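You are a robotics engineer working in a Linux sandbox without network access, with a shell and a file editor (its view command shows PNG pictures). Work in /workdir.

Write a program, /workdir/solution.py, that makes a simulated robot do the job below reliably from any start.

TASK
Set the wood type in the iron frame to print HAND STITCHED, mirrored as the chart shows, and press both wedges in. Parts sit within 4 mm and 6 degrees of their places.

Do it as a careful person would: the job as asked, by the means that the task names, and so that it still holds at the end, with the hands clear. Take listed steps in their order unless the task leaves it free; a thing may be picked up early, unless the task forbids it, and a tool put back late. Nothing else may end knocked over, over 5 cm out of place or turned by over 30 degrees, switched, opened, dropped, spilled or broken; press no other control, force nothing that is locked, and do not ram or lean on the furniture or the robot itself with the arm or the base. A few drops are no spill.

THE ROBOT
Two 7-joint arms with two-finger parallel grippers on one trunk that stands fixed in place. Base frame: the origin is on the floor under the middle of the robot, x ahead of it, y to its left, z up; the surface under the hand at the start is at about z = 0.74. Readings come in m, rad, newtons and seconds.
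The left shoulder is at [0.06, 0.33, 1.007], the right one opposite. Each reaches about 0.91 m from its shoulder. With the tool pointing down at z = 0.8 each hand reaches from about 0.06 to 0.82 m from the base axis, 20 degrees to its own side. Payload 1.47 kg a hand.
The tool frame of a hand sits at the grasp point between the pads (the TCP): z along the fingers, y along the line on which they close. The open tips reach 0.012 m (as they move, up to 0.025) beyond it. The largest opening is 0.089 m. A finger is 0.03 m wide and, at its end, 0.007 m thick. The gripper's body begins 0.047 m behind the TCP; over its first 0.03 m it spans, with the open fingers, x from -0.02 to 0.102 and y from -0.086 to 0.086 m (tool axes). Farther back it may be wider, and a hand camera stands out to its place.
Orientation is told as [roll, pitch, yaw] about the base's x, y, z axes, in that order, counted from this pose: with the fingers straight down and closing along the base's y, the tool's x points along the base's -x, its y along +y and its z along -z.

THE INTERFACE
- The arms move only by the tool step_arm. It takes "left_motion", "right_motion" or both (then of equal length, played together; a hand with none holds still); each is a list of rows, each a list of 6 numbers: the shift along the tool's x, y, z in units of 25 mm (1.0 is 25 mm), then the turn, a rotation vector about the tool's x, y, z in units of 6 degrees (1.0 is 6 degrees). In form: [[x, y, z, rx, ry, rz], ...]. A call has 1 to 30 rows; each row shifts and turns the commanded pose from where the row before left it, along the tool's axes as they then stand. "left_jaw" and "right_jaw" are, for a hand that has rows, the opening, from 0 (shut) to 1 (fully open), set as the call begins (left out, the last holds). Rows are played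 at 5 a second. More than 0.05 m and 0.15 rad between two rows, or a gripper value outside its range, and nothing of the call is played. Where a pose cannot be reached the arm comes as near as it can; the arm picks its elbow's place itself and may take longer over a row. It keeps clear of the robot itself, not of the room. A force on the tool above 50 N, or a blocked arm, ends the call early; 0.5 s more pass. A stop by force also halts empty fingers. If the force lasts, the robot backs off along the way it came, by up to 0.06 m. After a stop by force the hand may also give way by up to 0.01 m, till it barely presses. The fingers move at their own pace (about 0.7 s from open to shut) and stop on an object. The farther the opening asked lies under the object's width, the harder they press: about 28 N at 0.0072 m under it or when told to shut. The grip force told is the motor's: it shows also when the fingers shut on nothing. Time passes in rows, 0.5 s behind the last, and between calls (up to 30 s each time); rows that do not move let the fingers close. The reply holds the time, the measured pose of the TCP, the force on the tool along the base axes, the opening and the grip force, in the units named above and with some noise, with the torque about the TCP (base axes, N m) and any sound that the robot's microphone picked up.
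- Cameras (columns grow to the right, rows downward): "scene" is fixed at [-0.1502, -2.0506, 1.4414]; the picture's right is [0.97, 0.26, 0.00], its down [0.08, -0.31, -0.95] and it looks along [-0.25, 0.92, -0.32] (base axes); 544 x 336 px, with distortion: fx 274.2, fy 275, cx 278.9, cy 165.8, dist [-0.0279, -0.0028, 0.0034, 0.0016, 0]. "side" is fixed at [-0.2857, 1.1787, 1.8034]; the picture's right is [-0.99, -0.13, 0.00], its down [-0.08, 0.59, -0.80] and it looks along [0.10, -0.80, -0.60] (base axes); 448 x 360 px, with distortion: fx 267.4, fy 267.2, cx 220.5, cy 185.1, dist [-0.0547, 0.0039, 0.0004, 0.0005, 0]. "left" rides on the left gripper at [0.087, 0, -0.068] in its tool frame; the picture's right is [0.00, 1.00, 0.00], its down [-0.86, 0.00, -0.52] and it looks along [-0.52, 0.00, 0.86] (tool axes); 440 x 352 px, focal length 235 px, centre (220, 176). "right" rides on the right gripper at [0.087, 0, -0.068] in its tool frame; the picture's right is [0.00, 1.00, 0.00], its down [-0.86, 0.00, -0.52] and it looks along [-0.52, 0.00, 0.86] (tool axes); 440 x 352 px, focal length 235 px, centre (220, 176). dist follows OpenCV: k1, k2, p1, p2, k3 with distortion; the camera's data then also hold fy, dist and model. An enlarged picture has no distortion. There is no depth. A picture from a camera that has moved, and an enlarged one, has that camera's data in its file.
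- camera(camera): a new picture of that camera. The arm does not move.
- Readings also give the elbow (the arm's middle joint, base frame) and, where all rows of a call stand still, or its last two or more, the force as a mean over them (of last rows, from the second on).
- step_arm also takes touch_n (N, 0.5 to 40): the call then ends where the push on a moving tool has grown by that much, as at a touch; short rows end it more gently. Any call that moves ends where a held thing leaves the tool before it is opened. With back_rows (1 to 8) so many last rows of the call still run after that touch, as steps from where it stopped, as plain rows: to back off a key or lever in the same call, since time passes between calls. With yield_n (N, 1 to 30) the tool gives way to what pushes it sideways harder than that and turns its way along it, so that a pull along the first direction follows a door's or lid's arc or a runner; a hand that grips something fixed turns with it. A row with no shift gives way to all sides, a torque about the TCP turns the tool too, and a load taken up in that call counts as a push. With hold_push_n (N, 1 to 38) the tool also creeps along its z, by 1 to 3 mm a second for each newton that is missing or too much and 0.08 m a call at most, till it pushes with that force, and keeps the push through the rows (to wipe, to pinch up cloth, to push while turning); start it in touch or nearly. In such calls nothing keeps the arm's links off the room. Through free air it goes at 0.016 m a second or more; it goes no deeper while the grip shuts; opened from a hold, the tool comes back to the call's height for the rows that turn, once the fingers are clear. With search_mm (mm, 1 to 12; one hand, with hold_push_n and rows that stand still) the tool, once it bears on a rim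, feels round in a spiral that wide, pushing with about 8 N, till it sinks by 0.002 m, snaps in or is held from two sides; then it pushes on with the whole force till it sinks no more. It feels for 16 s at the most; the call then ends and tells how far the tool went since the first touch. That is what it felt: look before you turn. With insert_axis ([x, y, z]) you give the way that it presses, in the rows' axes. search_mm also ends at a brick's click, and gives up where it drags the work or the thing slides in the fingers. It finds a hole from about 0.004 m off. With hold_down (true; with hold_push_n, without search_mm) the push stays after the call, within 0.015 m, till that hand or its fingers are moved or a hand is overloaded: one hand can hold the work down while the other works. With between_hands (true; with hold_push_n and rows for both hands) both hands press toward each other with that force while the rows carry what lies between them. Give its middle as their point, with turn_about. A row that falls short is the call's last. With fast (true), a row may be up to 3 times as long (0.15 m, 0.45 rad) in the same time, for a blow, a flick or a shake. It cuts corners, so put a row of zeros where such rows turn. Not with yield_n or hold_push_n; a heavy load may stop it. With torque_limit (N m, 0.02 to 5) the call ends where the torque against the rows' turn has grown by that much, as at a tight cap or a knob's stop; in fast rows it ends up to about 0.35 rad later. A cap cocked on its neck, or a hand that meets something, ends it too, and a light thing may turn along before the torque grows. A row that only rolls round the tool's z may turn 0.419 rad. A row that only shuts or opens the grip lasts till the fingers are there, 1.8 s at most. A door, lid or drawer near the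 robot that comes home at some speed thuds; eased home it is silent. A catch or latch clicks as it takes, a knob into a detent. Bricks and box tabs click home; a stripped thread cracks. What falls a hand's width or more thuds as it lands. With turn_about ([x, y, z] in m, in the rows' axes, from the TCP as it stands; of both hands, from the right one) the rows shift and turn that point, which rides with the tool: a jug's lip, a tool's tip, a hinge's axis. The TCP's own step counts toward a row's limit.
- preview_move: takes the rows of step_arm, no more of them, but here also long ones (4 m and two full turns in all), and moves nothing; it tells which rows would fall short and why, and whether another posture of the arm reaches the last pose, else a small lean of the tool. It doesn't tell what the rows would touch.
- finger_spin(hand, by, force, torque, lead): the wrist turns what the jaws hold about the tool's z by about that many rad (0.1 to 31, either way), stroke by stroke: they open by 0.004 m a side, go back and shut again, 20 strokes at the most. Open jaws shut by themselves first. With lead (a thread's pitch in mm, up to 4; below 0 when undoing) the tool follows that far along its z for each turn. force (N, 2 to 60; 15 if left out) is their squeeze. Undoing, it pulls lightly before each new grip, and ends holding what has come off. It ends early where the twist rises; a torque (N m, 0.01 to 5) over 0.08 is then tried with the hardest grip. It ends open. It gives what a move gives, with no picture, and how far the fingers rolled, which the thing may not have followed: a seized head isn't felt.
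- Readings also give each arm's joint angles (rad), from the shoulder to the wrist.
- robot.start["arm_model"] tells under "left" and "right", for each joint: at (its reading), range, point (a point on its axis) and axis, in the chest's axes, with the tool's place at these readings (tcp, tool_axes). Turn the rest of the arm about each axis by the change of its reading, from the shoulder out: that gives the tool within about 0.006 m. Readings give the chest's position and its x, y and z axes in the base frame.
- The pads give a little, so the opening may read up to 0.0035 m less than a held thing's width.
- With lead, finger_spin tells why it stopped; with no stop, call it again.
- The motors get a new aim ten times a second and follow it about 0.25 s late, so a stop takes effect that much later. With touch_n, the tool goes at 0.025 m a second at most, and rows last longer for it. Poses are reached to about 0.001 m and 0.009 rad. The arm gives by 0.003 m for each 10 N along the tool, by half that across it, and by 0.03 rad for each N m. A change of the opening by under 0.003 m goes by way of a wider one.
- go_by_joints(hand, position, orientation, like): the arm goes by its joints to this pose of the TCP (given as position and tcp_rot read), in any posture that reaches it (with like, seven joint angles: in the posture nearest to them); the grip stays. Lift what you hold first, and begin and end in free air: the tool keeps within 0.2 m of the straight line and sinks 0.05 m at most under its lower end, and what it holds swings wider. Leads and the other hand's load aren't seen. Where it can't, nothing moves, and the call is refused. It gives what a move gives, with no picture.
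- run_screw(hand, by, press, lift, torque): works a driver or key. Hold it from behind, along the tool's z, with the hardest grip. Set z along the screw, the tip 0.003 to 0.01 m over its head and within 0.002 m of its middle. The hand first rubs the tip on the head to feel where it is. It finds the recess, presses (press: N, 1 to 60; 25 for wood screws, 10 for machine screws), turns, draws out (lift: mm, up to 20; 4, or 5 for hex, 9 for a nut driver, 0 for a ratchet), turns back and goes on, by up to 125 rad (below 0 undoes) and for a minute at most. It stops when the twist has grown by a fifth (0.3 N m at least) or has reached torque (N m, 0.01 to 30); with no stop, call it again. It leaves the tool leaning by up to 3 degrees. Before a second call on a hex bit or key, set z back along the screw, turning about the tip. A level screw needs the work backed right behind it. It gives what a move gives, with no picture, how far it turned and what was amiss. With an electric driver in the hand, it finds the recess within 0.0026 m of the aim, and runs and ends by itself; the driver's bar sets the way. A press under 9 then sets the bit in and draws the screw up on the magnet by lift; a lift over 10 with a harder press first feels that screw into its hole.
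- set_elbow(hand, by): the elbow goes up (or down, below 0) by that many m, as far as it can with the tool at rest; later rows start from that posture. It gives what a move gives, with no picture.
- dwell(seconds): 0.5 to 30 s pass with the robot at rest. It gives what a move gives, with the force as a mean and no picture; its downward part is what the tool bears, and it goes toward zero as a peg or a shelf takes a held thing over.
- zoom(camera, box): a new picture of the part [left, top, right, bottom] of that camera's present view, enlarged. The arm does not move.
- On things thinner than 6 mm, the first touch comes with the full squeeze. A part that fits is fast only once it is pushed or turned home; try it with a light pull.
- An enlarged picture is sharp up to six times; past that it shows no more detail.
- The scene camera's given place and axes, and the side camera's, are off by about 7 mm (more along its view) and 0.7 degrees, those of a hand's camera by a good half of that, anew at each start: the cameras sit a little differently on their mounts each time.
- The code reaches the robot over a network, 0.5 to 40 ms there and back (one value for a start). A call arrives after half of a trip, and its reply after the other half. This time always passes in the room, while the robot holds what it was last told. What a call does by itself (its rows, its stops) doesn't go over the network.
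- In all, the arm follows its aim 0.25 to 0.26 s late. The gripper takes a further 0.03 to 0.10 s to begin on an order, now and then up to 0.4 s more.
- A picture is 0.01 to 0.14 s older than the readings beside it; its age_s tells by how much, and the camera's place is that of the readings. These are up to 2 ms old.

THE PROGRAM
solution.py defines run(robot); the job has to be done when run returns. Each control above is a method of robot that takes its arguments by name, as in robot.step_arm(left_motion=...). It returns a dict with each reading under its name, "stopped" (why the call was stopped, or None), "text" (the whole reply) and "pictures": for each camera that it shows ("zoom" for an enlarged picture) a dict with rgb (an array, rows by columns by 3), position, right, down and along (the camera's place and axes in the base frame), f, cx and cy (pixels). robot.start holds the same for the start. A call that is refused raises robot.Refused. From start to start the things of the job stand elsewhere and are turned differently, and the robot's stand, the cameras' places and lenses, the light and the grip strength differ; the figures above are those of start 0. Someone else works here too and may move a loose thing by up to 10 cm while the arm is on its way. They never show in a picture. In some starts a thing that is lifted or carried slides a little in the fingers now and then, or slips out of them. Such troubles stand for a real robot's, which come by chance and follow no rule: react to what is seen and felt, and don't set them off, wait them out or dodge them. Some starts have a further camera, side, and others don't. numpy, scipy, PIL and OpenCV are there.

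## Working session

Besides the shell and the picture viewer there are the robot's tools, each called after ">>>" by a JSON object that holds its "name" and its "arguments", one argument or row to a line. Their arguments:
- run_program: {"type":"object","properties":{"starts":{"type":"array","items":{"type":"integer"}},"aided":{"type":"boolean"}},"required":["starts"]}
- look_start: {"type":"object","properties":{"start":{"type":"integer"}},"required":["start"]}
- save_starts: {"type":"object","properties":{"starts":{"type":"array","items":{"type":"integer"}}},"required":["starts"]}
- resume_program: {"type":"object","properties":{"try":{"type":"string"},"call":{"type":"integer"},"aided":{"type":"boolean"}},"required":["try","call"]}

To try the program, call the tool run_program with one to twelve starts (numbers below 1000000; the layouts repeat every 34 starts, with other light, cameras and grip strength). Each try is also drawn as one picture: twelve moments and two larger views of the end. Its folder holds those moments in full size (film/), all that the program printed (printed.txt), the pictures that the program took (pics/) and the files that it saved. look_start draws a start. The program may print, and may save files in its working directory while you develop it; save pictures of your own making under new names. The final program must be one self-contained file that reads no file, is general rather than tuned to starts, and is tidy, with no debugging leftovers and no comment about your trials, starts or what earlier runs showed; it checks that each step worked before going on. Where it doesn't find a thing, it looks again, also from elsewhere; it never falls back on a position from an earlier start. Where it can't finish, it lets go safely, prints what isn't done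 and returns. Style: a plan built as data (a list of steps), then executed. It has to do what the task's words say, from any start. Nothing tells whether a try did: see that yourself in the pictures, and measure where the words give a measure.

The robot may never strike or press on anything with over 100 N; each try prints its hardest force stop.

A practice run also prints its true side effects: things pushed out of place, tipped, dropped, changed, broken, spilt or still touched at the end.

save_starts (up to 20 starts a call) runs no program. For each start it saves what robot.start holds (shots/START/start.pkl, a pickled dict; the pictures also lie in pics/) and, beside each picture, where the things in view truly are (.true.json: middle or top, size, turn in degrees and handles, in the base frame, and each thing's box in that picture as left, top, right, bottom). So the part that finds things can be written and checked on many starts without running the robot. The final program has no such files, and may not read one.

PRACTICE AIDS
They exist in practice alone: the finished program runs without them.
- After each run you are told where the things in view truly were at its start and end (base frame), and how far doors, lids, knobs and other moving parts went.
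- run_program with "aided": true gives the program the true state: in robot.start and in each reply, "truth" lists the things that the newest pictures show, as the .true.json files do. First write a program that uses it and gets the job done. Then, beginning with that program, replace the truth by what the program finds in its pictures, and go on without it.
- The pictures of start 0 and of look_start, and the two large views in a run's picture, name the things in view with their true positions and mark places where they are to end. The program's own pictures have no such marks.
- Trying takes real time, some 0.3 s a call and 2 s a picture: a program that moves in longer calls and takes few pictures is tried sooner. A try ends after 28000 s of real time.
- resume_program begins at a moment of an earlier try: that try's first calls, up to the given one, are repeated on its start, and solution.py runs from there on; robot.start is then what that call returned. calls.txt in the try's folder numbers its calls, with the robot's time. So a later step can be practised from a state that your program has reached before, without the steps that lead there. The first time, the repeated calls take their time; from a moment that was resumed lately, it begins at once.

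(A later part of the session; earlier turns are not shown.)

```bash
cd /workdir && ls -la src dev && wc -l src/*.py && cat src/a_head.py src/b_view.py
```

```text
dev:
total 112
drwxr-xr-x  2 agent agent 4096 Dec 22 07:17 .
drwxr-xr-x 10 agent agent 4096 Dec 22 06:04 ..
-rw-r--r--  1 agent agent  153 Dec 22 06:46 all.sh
-rw-r--r--  1 agent agent 2318 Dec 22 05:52 base.py
-rw-r--r--  1 agent agent 3581 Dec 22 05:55 cal0.py
-rw-r--r--  1 agent agent  665 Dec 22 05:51 chroma.py
-rw-r--r--  1 agent agent 2030 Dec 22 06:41 data.py
-rw-r--r--  1 agent agent  934 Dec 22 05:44 e1.py
-rw-r--r--  1 agent agent 1386 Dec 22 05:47 e2.py
-rw-r--r--  1 agent agent 2439 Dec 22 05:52 e3.py
-rw-r--r--  1 agent agent 1750 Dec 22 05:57 e4.py
-rw-r--r--  1 agent agent 2941 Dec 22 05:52 kin.py
-rw-r--r--  1 agent agent  632 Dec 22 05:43 lst.py
-rw-r--r--  1 agent agent 1030 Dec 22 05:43 lst2.py
-rw-r--r--  1 agent agent  879 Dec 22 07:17 mkscene.py
-rw-r--r--  1 agent agent  157 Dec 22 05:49 mm.py
-rw-r--r--  1 agent agent  710 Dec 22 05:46 mont.py
-rw-r--r--  1 agent agent 5196 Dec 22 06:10 p1.py
-rw-r--r--  1 agent agent 1648 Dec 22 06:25 p2.py
-rw-r--r--  1 agent agent 1841 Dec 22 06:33 p3.py
-rw-r--r--  1 agent agent 2870 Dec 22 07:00 p4.py
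-rw-r--r--  1 agent agent 1014 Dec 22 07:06 p5.py
-rw-r--r--  1 agent agent  997 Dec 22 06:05 t_cal.py
-rw-r--r--  1 agent agent 1962 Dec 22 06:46 t_find.py
-rw-r--r--  1 agent agent 1930 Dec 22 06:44 t_glyph.py
-rw-r--r--  1 agent agent 1513 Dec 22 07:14 t_held.py
-rw-r--r--  1 agent agent 1379 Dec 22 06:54 t_wedge.py

src:
total 100
drwxr-xr-x  2 agent agent  4096 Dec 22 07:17 .
drwxr-xr-x 10 agent agent  4096 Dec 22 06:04 ..
-rw-r--r--  1 agent agent  7040 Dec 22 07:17 a_head.py
-rw-r--r--  1 agent agent  7178 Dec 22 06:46 b_view.py
-rw-r--r--  1 agent agent  7519 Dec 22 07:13 c_frame.py
-rw-r--r--  1 agent agent 10319 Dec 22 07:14 d_part.py
-rw-r--r--  1 agent agent  8274 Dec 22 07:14 e_find.py
-rw-r--r--  1 agent agent  7560 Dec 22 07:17 e_gwedge.py
-rw-r--r--  1 agent agent  5595 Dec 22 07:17 e_scene.py
-rw-r--r--  1 agent agent  7723 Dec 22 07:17 f_hand.py
-rw-r--r--  1 agent agent 16627 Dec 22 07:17 g_plan.py
  174 src/a_head.py
  149 src/b_view.py
  155 src/c_frame.py
  211 src/d_part.py
  147 src/e_find.py
  154 src/e_gwedge.py
  121 src/e_scene.py
  158 src/f_hand.py
  307 src/g_plan.py
 1576 total
"""Sets wood type in the iron frame so that it prints HAND STITCHED, and presses both wedges in.

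Lengths are in metres and angles in radians, unless a name or comment says otherwise.
A pose is a pair (position, rotation matrix) in the robot's base frame.
"""
import copy
import functools
import heapq
import itertools
from collections import namedtuple

import cv2
import numpy as np
from scipy import ndimage
from scipy.spatial import ConvexHull
from scipy.spatial.transform import Rotation

cv2.setNumThreads(1)

MM = 0.001
X, Y, Z = np.eye(3)

# The bench, the trays and the frame. Frame axes: x to the right, y to the back, origin on the top face.
TABLE_Z = 0.74
TRAY_HALF = np.array([150.0, 120.0]) * MM
TRAY_FLOOR, TRAY_HEIGHT, TRAY_RIM = 16 * MM, 21 * MM, 6 * MM
CHART_HALF_WIDTH, CHART_SLOPE = 0.2125, np.radians(62)
FRAME_HALF = np.array([100.0, 55.0]) * MM
FRAME_HEIGHT = 17 * MM
CHANNEL_HALF = np.array([78.15, 12.75]) * MM
CHANNEL_DEPTH = 10 * MM
LABEL_HALF = np.array([30.0, 6.0]) * MM
LABEL_Y = -46 * MM
ROW_Y = {"back": 24 * MM, "front": -24 * MM}

# The forme as the chart shows it; each row is listed from its right end.
FORME = {"back": ["H", "A", "N", "D", "sprig", "wedge"],
         "front": ["S", "T", "I", "T", "C", "H", "E", "D", "wedge"]}
SPARES = ("K", "L", "R")

# Each piece's width (mm).
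WIDTH = {"A": 20.4, "C": 18.2, "D": 18.9, "E": 16.1, "H": 21.1, "I": 11.6, "K": 22.6, "L": 15.0, "N": 19.6,
         "R": 21.8, "S": 16.8, "T": 17.5, "sprig": 58.3, "wedge": 16.0}
BODY, TYPE_HEIGHT = 24 * MM, 23 * MM

# Each letter's height on the black face (mm), and its strokes in hundredths of that height.
LETTERS = {
    "A": (16.5, [[-39, -42, 0, 42, 39, -42], [-24, -19, 24, -19]]),
    "C": (15.4, [[36, 24, 22, 39, 0, 42, -24, 34, -36, 12, -36, -12, -24, -34, 0, -42, 22, -39, 37, -22]]),
    "D": (15.5, [[-34, -42, -34, 42, 0, 42, 24, 32, 35, 10, 35, -10, 24, -32, 0, -42, -34, -42]]),
    "E": (14.1, [[32, 42, -31, 42, -31, -42, 33, -42], [-31, 1, 28, 1]]),
    "H": (17.1, [[-33, -42, -33, 42], [33, -42, 33, 42], [-33, 0, 33, 0]]),
    "I": (19.6, [[0, -42, 0, 42]]),
    "K": (18.5, [[-36, -42, -36, 42], [-36, -10, 28, 42], [-10, 8, 34, -42]]),
    "L": (14.5, [[-27, 42, -27, -42, 29, -42]]),
    "N": (16.1, [[-34, -42, -34, 42, 34, -42, 34, 42]]),
    "R": (17.7, [[-36, -42, -36, 42, 12, 42, 31, 32, 31, 8, 12, -3, -36, -3], [6, -3, 35, -42]]),
    "S": (15.5, [[29, 26, 16, 40, -10, 41, -28, 30, -27, 12, 27, -10, 31, -28, 14, -41, -14, -41, -33, -25]]),
    "T": (16.9, [[-35, 42, 35, 42], [0, 42, 0, -42]])}
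# The sprig's leaves and petals (x, y, radius) and its stem, in mm.
SPRIG_DOTS = ([(0.9, 5.4, 3.5), (17.2, 5.4, 3.5), (-7.2, -5.8, 3.5), (9.1, -5.8, 3.5)]
              + [(-20.1 + 5.1 * np.cos(a), 5.2 * np.sin(a), 2.4) for a in np.radians(range(0, 360, 60))])
SPRIG_STEM = [-13, -0.3, -3, -1.2, 11.6, 1.1, 24.5, -1.3]

# The hand. Tool axes at zero roll, pitch and yaw, and the camera's place and axes in the tool frame.
TOOL_DOWN = np.diag([-1.0, 1.0, -1.0])
CAMERA_AT = np.array([0.087, 0.0, -0.068])
CAMERA_LEAN = 0.5445
CAMERA_AXES = np.array([[0, -np.cos(CAMERA_LEAN), -np.sin(CAMERA_LEAN)],
                        [1, 0, 0],
                        [0, -np.sin(CAMERA_LEAN), np.cos(CAMERA_LEAN)]])
PICTURE = np.array([440, 352])
FULL_OPENING = 0.0889
ROW_SHIFT, ROW_TURN = 0.025, np.radians(6)


def wrap(angle):
    return (angle + np.pi) % (2 * np.pi) - np.pi


def unit(v):
    return v / (np.linalg.norm(v, axis=-1, keepdims=True) + 1e-12)


def spin(axis, angle):
    """Rotation matrices about one unit axis, for one angle or an array of them."""
    k = np.cross(np.eye(3), axis)
    a = np.asarray(angle, float)[..., None, None]
    return np.eye(3) + np.sin(a) * k + (1 - np.cos(a)) * (k @ k)


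def turn_by(vector):
    return Rotation.from_rotvec(vector).as_matrix()


def turn_between(a, b):
    """The rotation vector, in base axes, that takes rotation a to rotation b."""
    return Rotation.from_matrix(b @ np.swapaxes(a, -1, -2)).as_rotvec()


def angle_between(a, b):
    return np.linalg.norm(turn_between(a, b), axis=-1)


def least_turn(a, b):
    """The smallest rotation that takes direction a to direction b."""
    axis = np.cross(a, b)
    return turn_by(unit(axis if axis.any() else np.roll(a, 1)) * np.arctan2(np.linalg.norm(axis), a @ b))


def grid(*axes):
    """All combinations of the given coordinates, one point to a row."""
    return np.stack(np.meshgrid(*axes, indexing="ij"), -1).reshape(-1, len(axes))


def finger_reach(opening):
    """How far the fingertips stand out beyond the TCP at this opening."""
    return np.interp(opening / MM, [0, 13, 24, 36, 49, 67, 89], [24.3, 25.2, 25.3, 24.5, 23.0, 19.6, 12.4]) * MM


BOX_CORNERS = grid([-1, 1], [-1, 1], [-1, 1])
# For each of a box's twelve edges: its direction, and the outward normals of the two faces that meet in it.
BOX_EDGES = np.array([[np.eye(3)[a], u * np.eye(3)[a - 2], v * np.eye(3)[a - 1]]
                      for a in range(3) for u in (-1, 1) for v in (-1, 1)])


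class Box:
    """A box in the room: its middle, its axes and its half sizes."""

    def __init__(self, position, axes, half):
        self.position = np.array(position, float)
        self.axes = np.array(axes, float)
        self.half = np.array(half, float)

    def to_base(self, local):
        return np.asarray(local) @ self.axes.T + self.position

    def to_local(self, points):
        return (points - self.position) @ self.axes

    def at(self, position, axes):
        """The same thing in another pose."""
        other = copy.copy(self)
        other.position, other.axes = position, axes
        return other

    def corners(self, margin=0.0):
        return self.to_base(BOX_CORNERS * (self.half + margin))

    def distance(self, points):
        """How far the points lie outside the box (below 0: inside)."""
        return (np.abs(self.to_local(points)) - self.half).max(-1)

    def hides(self, eye, points, margin=0.0):
        """Which of the points the box hides from the eye."""
        origin = self.to_local(eye)
        rays = self.to_local(points) - origin + 1e-12
        a, b = (-self.half - margin - origin) / rays, (self.half + margin - origin) / rays
        enter, leave = np.minimum(a, b).max(-1), np.maximum(a, b).min(-1)
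        return (enter < leave) & (enter < 1) & (leave > 0)

    def edges(self, view):
        """Points on the edges that the view sees, as shares of the half sizes, and their directions."""
        eye = self.to_local(view.position)
        middles = (BOX_EDGES[:, 1] + BOX_EDGES[:, 2]) * self.half
        facing = np.einsum("efc,ec->ef", BOX_EDGES[:, 1:], unit(eye - middles)).max(1)
        points, tangents = [], []
        for along, one, other in BOX_EDGES[facing > 0.08]:
            run = np.linspace(-0.8, 0.8, int(along @ self.half / 0.002) + 2)
            points.append(one + other + run[:, None] * along)
            tangents.append(np.tile(along, (len(run), 1)))
        return np.concatenate(points), np.concatenate(tangents)


# ---------------------------------------------------------------- pictures

def sample(image, pixels):
    """The image at an array of sub-pixel places."""
    flat = pixels.reshape(-1, 2).astype(np.float32)
    count = len(flat)
    flat = np.concatenate([flat, np.zeros((-count % 1024, 2), np.float32)]).reshape(-1, 1024, 2)
    values = cv2.remap(image, flat, None, cv2.INTER_LINEAR, borderMode=cv2.BORDER_REPLICATE)
    return values.reshape(-1, *image.shape[2:])[:count].reshape(pixels.shape[:-1] + image.shape[2:])


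def stitch(whole, tiles, zoom):
    """One large picture from the enlarged tiles of a view, exposed like the plain picture."""
    width, height = PICTURE
    large = cv2.resize(whole["rgb"], None, fx=zoom, fy=zoom, interpolation=cv2.INTER_CUBIC)

    def tone(rgb):
        small = cv2.resize(rgb, None, fx=0.125, fy=0.125, interpolation=cv2.INTER_AREA)
        return cv2.GaussianBlur(small.astype(np.float32), (0, 0), 4) + 2

    for tile in tiles:
        left = round(whole["cx"] * zoom - tile["cx"])
        top = round(whole["cy"] * zoom - tile["cy"])
        part = large[top:top + height, left:left + width]
        gain = cv2.resize(tone(part) / tone(tile["rgb"]), (width, height))
        part[:] = np.clip(tile["rgb"] * gain, 0, 255)
    steady = {key: np.mean([p[key] for p in [whole] + tiles], 0) for key in ("position", "right", "down", "along")}
    return dict(steady, rgb=large, f=whole["f"] * zoom, cx=whole["cx"] * zoom, cy=whole["cy"] * zoom)


class View:
    """A hand camera's picture.

    mount holds that camera's errors and is shared by all its views: its shift, its turn, and the arm's offset.
    wood is the bench top's log colour; left out, it is taken from the picture.
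    """

    def __init__(self, picture, mount, opening, wood=None):
        self.rgb = picture["rgb"]
        self.f = picture["f"]
        self.centre = np.array([picture["cx"], picture["cy"]]) - 0.5
        self.size = np.array(self.rgb.shape[1::-1])
        axes = np.array([picture["right"], picture["down"], picture["along"]]).T
        self.told = np.array(picture["position"]), Rotation.from_matrix(axes).as_matrix()
        self.mount = mount
        self.opening = opening
        self.refresh()
        self.wood = self.commonest_warm_colour() if wood is None else wood

    def commonest_warm_colour(self):
        colour = log_colour(self.rgb[::6, ::6])[self.clear[::6, ::6] > 0]
        warmth = colour[:, 0] - colour[:, 2]
        lit = colour[:, 1] > np.percentile(colour[:, 1], 90) - 0.7
        return np.median(colour[lit & (warmth > np.percentile(warmth[lit], 95) - 0.2)], 0)

    def aim(self, mount):
        position, axes = self.told
        self.position = position + axes @ mount[:3] + mount[6:]
        self.axes = axes @ turn_by(mount[3:6])

    def refresh(self):
        """Takes over the mount's present values and marks where the fingers cover the picture."""
        position, axes = self.told
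        self.aim(self.mount)
        tool = axes @ CAMERA_AXES.T
        tcp = position - tool @ CAMERA_AT + self.mount[6:]
        self.tool = tcp, tool
        self.clear = np.ones(self.rgb.shape[:2], np.uint8)
        tip = finger_reach(self.opening)
        shapes = [grid([-0.04, 0.04], [-0.05, 0.05], [-0.06, -0.046])]
        for side, (thick, near, far) in itertools.product((-1, 1), ((8, 22, -1), (15, 45, 17), (30, 70, 38))):
            shapes.append(grid([-17 * MM, 17 * MM], side * (self.opening / 2 + np.array([-0.5, thick]) * MM),
                               tip - np.array([near, far]) * MM))
        for corners in shapes:
            outline = cv2.convexHull(self.project(corners @ tool.T + tcp).astype(np.int32))
            cv2.fillConvexPoly(self.clear, outline, 0)

    def project(self, points):
        local = (points - self.position) @ self.axes
        return local[..., :2] / np.maximum(local[..., 2:], 0.01) * self.f + self.centre

    def rays(self, pixels):
        flat = (pixels - self.centre) / self.f
        return np.concatenate([flat, np.ones_like(flat[..., :1])], -1) @ self.axes.T

    def on_level(self, pixels, z):
        rays = self.rays(pixels)
        return self.position + rays * (z - self.position[2]) / np.minimum(rays[..., 2:], -1e-3)

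    def pixel_size(self, point):
        return (point - self.position) @ self.axes[:, 2] / self.f

    def shows(self, pixels, border=3):
        inside = ((pixels >= border) & (pixels < self.size - 1 - border)).all(-1)
        at = np.clip(pixels, 0, self.size - 1).astype(int)
        return inside & (self.clear[at[..., 1], at[..., 0]] > 0)


def log_colour(rgb):
    return np.log(np.asarray(rgb, np.float32) + 6)


def find_edges(view, points, tangents, reach, contrast=None):
    """Looks across each model edge point for the picture's edge.

    contrast gives for each point the colour change to expect along the normal; None takes any change.
    Returns the pixels found, the normals there and the edges' strengths (0 where there is none).
    """
    pixels = view.project(points)
    along = unit(view.project(points + tangents * MM) - pixels)
    normals = along[:, ::-1] * [1, -1]
    size = view.pixel_size(points.mean(0))
    pitch = max(0.8, 0.2 * MM / size)
    half = int(reach / size / pitch) + 3
    offsets = np.arange(-half, half + 1) * pitch
    lines = pixels[:, None] + normals[:, None] * offsets[:, None]
    strips = lines[:, :, None] + along[:, None, None] * (np.linspace(-2, 2, 5) * pitch)[:, None]
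    profile = log_colour(sample(view.rgb, strips).mean(2, dtype=np.float32))
    slope = ndimage.gaussian_filter1d(profile, 0.9, axis=1, order=1, mode="nearest")
    slope = np.linalg.norm(slope, axis=2) if contrast is None else np.einsum("nkc,nc->nk", slope, contrast)
    before, here, after = slope[:, :-2], slope[:, 1:-1], slope[:, 2:]
    peaks = (here > before) & (here >= after) & (here > 0) & view.shows(lines[:, 1:-1])
    nearness = np.exp(-(offsets[1:-1] / offsets[-1]) ** 2)
    best = np.argmax(peaks * np.sqrt(np.maximum(here, 0)) * nearness, axis=1)
    pick = np.arange(len(points)), best
    shift = (before[pick] - after[pick]) / (2 * (before[pick] - 2 * here[pick] + after[pick]) - 1e-9)
    found = pixels + normals * (offsets[best + 1] + np.clip(shift, -1, 1) * pitch)[:, None]
    return found, normals, here[pick] * peaks[pick] * view.shows(pixels)


def robust_fit(misses, start, steps, scale, prior):
    """Gauss-Newton on misses(values) that gives outliers beyond scale little weight.

    prior is a pair (expected values, their spreads), which are weighed against misses of that scale.
    """
    values = np.array(start, float)
    expected, spread = prior
    stiffness = (scale / np.asarray(spread, float)) ** 2
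    now = misses(values)
    slopes = np.stack([(misses(values + 1e-5 * e) - now) / 1e-5 for e in np.eye(len(values))], 1)
    for _ in range(steps):
        weights = 1 / (1 + (now / scale) ** 2) ** 2
        step = np.linalg.solve(slopes.T * weights @ slopes + np.diag(stiffness),
                               -slopes.T @ (weights * now) - stiffness * (values - expected))
        values += step
        now = now + slopes @ step
    return values, now
```

```bash
cd /workdir && cat src/c_frame.py src/d_part.py
```

```text
# ---------------------------------------------------------------- the bench and the frame

class Bench:
    """The bench from above, in cells, sorted by colour into wood, iron, pale things and brass."""

    CELL = 2.5 * MM
    XS = np.arange(0.22, 0.98, CELL)
    YS = np.arange(-0.68, 0.72, CELL)

    def __init__(self, views, z):
        shape = len(self.XS), len(self.YS)
        self.cells = grid(self.XS, self.YS, [z]).reshape(*shape, 3)
        self.seen = np.zeros(shape, np.float32)
        votes = np.zeros((4, *shape), np.float32)
        for view in views:
            pixels = view.project(self.cells)
            shown = view.shows(pixels)
            votes += shown * self.kinds(log_colour(sample(cv2.blur(view.rgb, (3, 3)), pixels)) - view.wood)
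            self.seen += shown
        self.wood, self.iron, self.pale, self.brass = votes / np.maximum(self.seen, 1)

    @staticmethod
    def kinds(colour):
        red, green, blue = np.moveaxis(colour, -1, 0)
        grey = red - blue < -0.27
        brass = green - blue > 0.3
        return np.array([~grey & ~brass & (green > -0.45), grey & (green < -0.08), grey & (green >= -0.08), brass])

    def at(self, layer, points):
        index = (points[..., :2] - [self.XS[0], self.YS[0]]) / self.CELL
        return sample(layer.astype(np.float32), index[..., ::-1])

    def match(self, layer, half, yaws, band=0.03):
        """Where a rectangle's border best shows in the layer, with nothing round it: score, x, y, yaw."""
        count = int(np.hypot(*half) / self.CELL) + 8
        span = np.arange(-count, count + 1) * self.CELL
        offsets = grid(span, span, [0]).reshape(len(span), len(span), 3)
        found = []
        for yaw in np.radians(yaws):
            outside = (np.abs(offsets @ spin(Z, yaw))[..., :2] - half).max(-1)
            inner, ring = (outside < 0) & (outside > -band), (outside > 4 * MM) & (outside < 16 * MM)
            kernel = (inner / inner.sum() - ring / ring.sum()).astype(np.float32)
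            scores = cv2.filter2D(layer.astype(np.float32), -1, kernel, borderType=cv2.BORDER_CONSTANT)
            found.append((scores.max(), *self.cells.reshape(-1, 3)[scores.argmax(), :2], yaw))
        return max(found)


class Frame:
    """The iron frame's place: the middle of its top face, and its turn."""

    def __init__(self, x, y, yaw):
        self.values = np.array([x, y, yaw])
        self.position = np.array([x, y, TABLE_Z + FRAME_HEIGHT])
        self.axes = spin(Z, yaw)

    def to_base(self, local):
        return np.asarray(local) @ self.axes.T + self.position

    def to_local(self, points):
        return (points - self.position) @ self.axes

    def covers(self, point, margin):
        return (np.abs(self.to_local(point)[..., :2]) < FRAME_HALF + margin).all(-1)

    def boxes(self):
        """The frame as solid boxes: the plate under the channels, the three rails and the two ends."""
        (x, y), (inner_x, inner_y), row = FRAME_HALF, CHANNEL_HALF, ROW_Y["back"]
        spans = [(-x, x, -y, y, -CHANNEL_DEPTH), (-x, x, inner_y - row, row - inner_y, 0),
                 (-x, x, row + inner_y, y, 0), (-x, x, -y, -row - inner_y, 0),
                 (inner_x, x, -y, y, 0), (-x, -inner_x, -y, y, 0)]
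        return [box_between(self, [x0, y0, -FRAME_HEIGHT], [x1, y1, top]) for x0, x1, y0, y1, top in spans]

    def edges(self, view, detail):
        """Points on the edges that the view shows well, their directions and the colour change across them."""
        eye = self.to_local(view.position)
        points, outward = rectangle(FRAME_HALF, 0)
        wall_shows = ((eye - points) * outward).sum(1) > 0
        sets = [(points - wall_shows[:, None] * Z * FRAME_HEIGHT, outward, [1, 0, -1])]
        if detail:
            sets = [(points[~wall_shows], outward[~wall_shows], [0.8, 0.2, -0.4]),
                    (*rectangle(LABEL_HALF, LABEL_Y), [-0.6, -0.4, 0.2])]
            for y in ROW_Y.values():
                points, outward = rectangle(CHANNEL_HALF, y)
                wall_shows = (unit(eye - points) * outward).sum(1) < -0.12
                sets.append((points[wall_shows], outward[wall_shows], [0.4, 0.4, 0.4]))
        points, outward = (np.concatenate([s[i] for s in sets]) for i in (0, 1))
        contrast = np.concatenate([np.tile(s[2], (len(s[0]), 1)) for s in sets])
        return points, np.cross(outward, Z), contrast


def box_between(holder, low, high):
    """The box between two corners, which are given in the holder's axes."""
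    return Box(holder.to_base(np.add(low, high) / 2), holder.axes, np.subtract(high, low) / 2)


def rectangle(half, y):
    """Points round a level rectangle, with the outward directions."""
    points, outward = [], []
    for axis, side in itertools.product((0, 1), (-1, 1)):
        run = np.linspace(-1, 1, int(half[1 - axis] / 0.003) + 4)[1:-1] * half[1 - axis]
        points.append(np.eye(3)[axis] * side * half[axis] + run[:, None] * np.eye(3)[1 - axis] + y * Y)
        outward.append(np.tile(np.eye(3)[axis] * side, (len(run), 1)))
    return np.concatenate(points), np.concatenate(outward)


def locate_frame(bench):
    """The frame's rough place: an iron rectangle with no iron round it and brass on its front. Or None."""
    score, x, y, yaw = bench.match(bench.iron, FRAME_HALF, range(0, 180, 4), band=0.06)
    if score < 0.45:
        return None
    label = grid(np.linspace(-36, 36, 25) * MM, LABEL_Y + np.linspace(-10, 10, 9) * MM, [0])
    return max((Frame(x, y, yaw), Frame(x, y, yaw + np.pi)),
               key=lambda frame: bench.at(bench.brass, frame.to_base(label)).sum())


def fit_frame(frame, views, reaches, others=(), mounts=()):
    """Fits the frame, and the camera mounts that are given, to the edges in the views that no other box hides.

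    Returns the frame and the share of its edge points that agree.
    """
    def aim_views(values):
        for i, mount in enumerate(mounts):
            for view in views:
                if view.mount is mount:
                    view.aim(values[3 + 9 * i:12 + 9 * i])

    def misses(values):
        aim_views(values)
        trial = Frame(*values[:3])
        return np.concatenate([((view.project(trial.to_base(points)) - found) * normals).sum(1)
                               * view.pixel_size(frame.position) for view, points, found, normals in marks])

    values = np.concatenate([frame.values, *mounts])
    spread = [0.02, 0.02, 0.2] + ([0.001] * 3 + [0.003] * 3 + [0.0004] * 3) * len(mounts)
    for reach in reaches:
        marks, tried = [], 0
        for view in views:
            points, tangents, contrast = frame.edges(view, detail=reach < 4 * MM)
            places = frame.to_base(points)
            shown = view.shows(view.project(places))
            for box in others:
                shown &= ~box.hides(view.position, places, 0.5 * MM)
            found, normals, strength = find_edges(view, places, tangents @ frame.axes.T, reach, contrast)
            good = shown & (strength > 0.03)
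            marks.append((view, points[good], found[good], normals[good]))
            tried += shown.sum()
        expected = np.concatenate([frame.values, np.zeros(9 * len(mounts))])
        values, left = robust_fit(misses, values, 8, reach / 2.5, (expected, np.multiply(spread, 1 + reach / MM)))
        aim_views(values)
        frame = Frame(*values[:3])
    for i, mount in enumerate(mounts):
        mount[:] = values[3 + 9 * i:12 + 9 * i]
    return frame, (np.abs(left) < 0.6 * MM).sum() / max(tried, 20)


# ---------------------------------------------------------------- the pieces of type

# The 24 ways to lay a box's axes onto themselves, and its six faces as (right, up, outward).
BOX_SWAPS = np.round(Rotation.create_group("O").as_matrix())
BOX_FACES = np.array([[np.eye(3)[a - 2] * s, np.eye(3)[a - 1], np.eye(3)[a] * s] for a in range(3) for s in (1, -1)])
INK_CELL = 0.5 * MM
CREDIBLE = 0.5


def size_of(name):
    return np.array([WIDTH[name] * MM, BODY, TYPE_HEIGHT])


def draw_marks(name):
    """The ink on a piece's black face and on its front face, as pictures 128 cells wide, read from outside."""
    def pixels(places):
        return np.round((np.reshape(places, (-1, 2)) * [8, -8] + 255.5) * 8).astype(np.int32)

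    black, red = np.zeros((2, 512, 512), np.uint8)
    if name == "sprig":
        for x, y, radius in SPRIG_DOTS:
            cv2.circle(black, pixels([x, y])[0].tolist(), int(radius * 64), 255, -1, shift=3)
        cv2.polylines(black, [pixels(SPRIG_STEM)], False, 255, 8, shift=3)
        cv2.circle(red, pixels([0, 4.9])[0].tolist(), 4 * 64, 255, -1, shift=3)
    else:
        height, strokes = LETTERS[name]
        for stroke in strokes:
            stroke = np.reshape(stroke, (-1, 2)) / 100
            cv2.polylines(black, [pixels(stroke * [-height, height])], False, 255, int(1.5 * height), shift=3)
            cv2.polylines(red, [pixels(stroke * 8.3 + [0, 5.1])], False, 255, 13, shift=3)
    return [cv2.GaussianBlur(cv2.resize(ink, (128, 128), interpolation=cv2.INTER_AREA) / np.float32(255), (0, 0), 1.0)
            for ink in (black, red)]


MARKS = {name: draw_marks(name) for name in [*LETTERS, "sprig"]}


class Part(Box):
    """A loose thing: a block or a wedge."""

    name = None
    support = 0.0
    just_seen = False

    def level(self):
        """Takes away a tilt so small that it can only be an error of sight."""
        up = self.axes[:, np.abs(self.axes[2]).argmax()]
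        if abs(up[2]) > np.cos(np.radians(3)):
            self.axes = least_turn(up * np.sign(up[2]), Z) @ self.axes
        return self


class Block(Part):
    """A piece of type. Once it is read, z leaves the black face and -y the face with the red mark."""

    lead = likeness = stain = 0.0

    @property
    def sure(self):
        return self.lead >= 12

    @property
    def credit(self):
        """How well the views bear the piece out; true pieces come well above a half."""
        return self.support + min(self.likeness, 90) / 300 - 2 * max(self.stain - 0.06, 0)

    def skin(self):
        """Points along all the edges."""
        run = np.linspace(-1, 1, 13)[:, None, None]
        return self.to_base(((BOX_EDGES[:, 1] + BOX_EDGES[:, 2] + run * BOX_EDGES[:, 0]) * self.half).reshape(-1, 3))

    def boxes(self):
        return [self]

    def ink(self, face, views, others):
        """The black ink, the red ink and what is not wood on one face, and how well each of its cells is seen."""
        right, up, outward = face
        columns, rows = (int((np.abs(axis) @ self.half - MM) / INK_CELL) for axis in (right, up))
        across, down = ((np.arange(-n, n) + 0.5) * INK_CELL for n in (min(columns, 64), min(rows, 64)))
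        points = self.to_base(outward * self.half + across[:, None] * right - down[:, None, None] * up)
        middle = self.to_base(outward * self.half)
        ink = np.zeros((3, *points.shape[:2]), np.float32)
        total, seen = np.zeros_like(ink[:2])
        for view in views:
            facing = unit(view.position - middle) @ self.axes @ outward
            if facing < 0.2:
                continue
            pixels = view.project(points)
            shown = view.shows(pixels)
            for box in others:
                shown &= ~box.hides(view.position, points, 0.3 * MM)
            if shown.mean() < 0.3:
                continue
            colour = cv2.GaussianBlur(log_colour(sample(view.rgb, pixels)), (0, 0), 0.7) - view.wood
            red, green, blue = np.moveaxis(colour, -1, 0)
            black = cv2.morphologyEx(red, cv2.MORPH_BLACKHAT, np.ones((17, 17), np.uint8))
            black *= black > 0.2
            warmth = red - green - np.median((red - green)[shown])
            redness = np.clip((warmth - 0.08) / 0.45, 0, 1)
            grain = max(view.pixel_size(middle), 0.35 * MM) / facing
            quality = shown * np.clip((2.6 * MM - grain) / (1.6 * MM), 0, 1)
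            alien = ((red - blue < -0.27) & (black == 0)) | (green - blue > 0.3 - np.minimum(green, 0) / 2)
            ink += quality ** 3 * np.array([np.clip(black / 0.9, 0, 1) * (1 - redness), redness, alien])
            total += quality ** 3
            seen = np.maximum(seen, quality)
        return ink / (total + 1e-6), seen

    def read(self, views, others, trust=0.0):
        """Names the piece and sets its axes and size by the marks on its faces.

        likeness is how much ink (square mm) that explains, lead how much better it is than the next reading,
        and stain the share of the faces that then looks wrong. trust is the lead of an earlier reading.
        """
        near = [box for box in others if box.distance(self.position) < 0.05]
        gains, inked, area = {}, 0, 1
        for face in BOX_FACES:
            ink, seen = self.ink(face, views, near)
            inked += (seen * ink ** 2).sum() * (INK_CELL / MM) ** 2
            area += seen.sum() * (INK_CELL / MM) ** 2
            for quarter in range(4):
                up = np.round(turn_by(face[2] * -quarter * np.pi / 2) @ face[1])
                turned, weight = np.rot90(ink, quarter, (1, 2)), np.rot90(seen, quarter)
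                window = tuple(slice(64 - n // 2, 64 + n // 2) for n in weight.shape)
                for name, marks in MARKS.items():
                    gains[name, *face[2], *up] = [
                        (weight * mark[window] * (2 * layer - mark[window])).sum() * (INK_CELL / MM) ** 2
                        for layer, mark in zip(turned, marks)]
        readings = []
        for name, (i, swap) in itertools.product(MARKS, enumerate(BOX_SWAPS)):
            _, back, top = swap.T
            gain = gains[name, *top, *back][0] + 2 * gains[name, *-back, *top][1]
            misfit = np.abs(np.abs(swap.T) @ self.half * 2 - size_of(name)) / MM
            earlier = trust * (name == self.name and swap.trace() == 3)
            readings.append((gain + earlier - 6 * np.maximum(misfit - 0.5, 0).sum(), gain, name, i))
        (best, self.likeness, self.name, i), (second, *_) = sorted(readings, reverse=True)[:2]
        self.lead, self.stain = best - second, (inked - self.likeness) / area
        self.axes = self.axes @ BOX_SWAPS[i]
        half = size_of(self.name) / 2
        self.position = self.to_base((np.abs(BOX_SWAPS[i].T) @ self.half - half) * np.round(self.axes[2]))
        self.half = half
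        return self


# How far a fit may shift a thing along and turn it about three axes.
ANY_WAY = (0.01, 0.01, 0.01, 0.3, 0.3, 0.3)
SLIDING = (0.01, 0.01, 0, 0, 0, 0.2)
SLIPPING = (0, 0, 0.01, 0, 0.1, 0)
IN_FINGERS = (0, 0.002, 0.01, 0, 0.1, 0)


def fit_part(part, views, reaches, others=(), spread=ANY_WAY, basis=np.eye(3), stretch=0.0):
    """Moves the part onto the edges in the views, and notes as its support how well they then bear it out.

    spread is how far it may shift along and turn about the axes of basis, stretch how far its size may change.
    """
    def moved(values):
        return part.position + basis @ values[:3], turn_by(basis @ values[3:6]) @ part.axes

    def misses(values):
        position, axes = moved(values)
        return np.concatenate([((view.project(points * (part.half + values[6:]) @ axes.T + position) - found)
                                * normals).sum(1) * view.pixel_size(position)
                               for view, points, found, normals, _ in marks])

    views = [view for view in views if view.shows(view.project(part.corners())).any()]
    near = [box for box in others if box.distance(part.position) < 0.05]
    prior = np.zeros(9), np.concatenate([spread, [stretch] * 3]) + 1e-7
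    for reach in reaches:
        marks, tried = [], 0
        for view in views:
            points, tangents = part.edges(view)
            places = part.to_base(points * part.half)
            shown = view.shows(view.project(places))
            for box in near:
                shown &= ~box.hides(view.position, places, -MM)
            found, normals, strength = find_edges(view, places, tangents @ part.axes.T, reach)
            good = shown & (strength > 0.025)
            marks.append((view, points[good], found[good], normals[good], np.minimum(strength[good] / 0.07, 1)))
            tried += shown.sum()
        if sum(len(mark[1]) for mark in marks) < 12:
            part.support = 0.0
            break
        values, left = robust_fit(misses, np.zeros(9), 6, reach / 2.5, prior)
        part.position, part.axes = moved(values)
        part.half = part.half + values[6:]
        part.support = np.concatenate([mark[4] for mark in marks]) @ np.exp(-(left / (0.45 * MM)) ** 2) / tried
    return part


def fit_held(part, view, tool):
    """The held part as the view shows it, allowing for a slip between the fingers; None where nothing fits."""
    def trial(slip, swing):
        guess = part.at(part.position + tool[:, 2] * slip, turn_by(tool[:, 1] * swing) @ part.axes)
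        fit_part(guess, [view], (2 * MM, 1.2 * MM), (), SLIPPING, tool)
        fit_part(guess, [view], (0.8 * MM, 0.6 * MM), (), IN_FINGERS, tool).read([view], (), trust=1000)
        moved = np.linalg.norm(guess.position - part.position) + 0.03 * angle_between(guess.axes, part.axes)
        return guess.credit - 12 * moved, guess

    slips = np.array([0, -3, 3, 6, 9, 12]) * MM
    score, best = max((trial(*start) for start in grid(slips, [0, -0.2, 0.2])), key=lambda found: found[0])
    return best if best.credit > CREDIBLE else None


def rests(part, others, slack):
    """Whether the part stands on something without sinking into anything."""
    skin = part.skin()
    gaps = np.array([[box.distance(skin - Z * drop).min() for drop in (0, slack)]
                     for box in others if box.distance(part.position) < 0.05] + [[1, 1]])
    return gaps[:, 0].min() > -slack and (gaps[:, 1] < np.minimum(0, gaps[:, 0] - slack / 4)).any()
```

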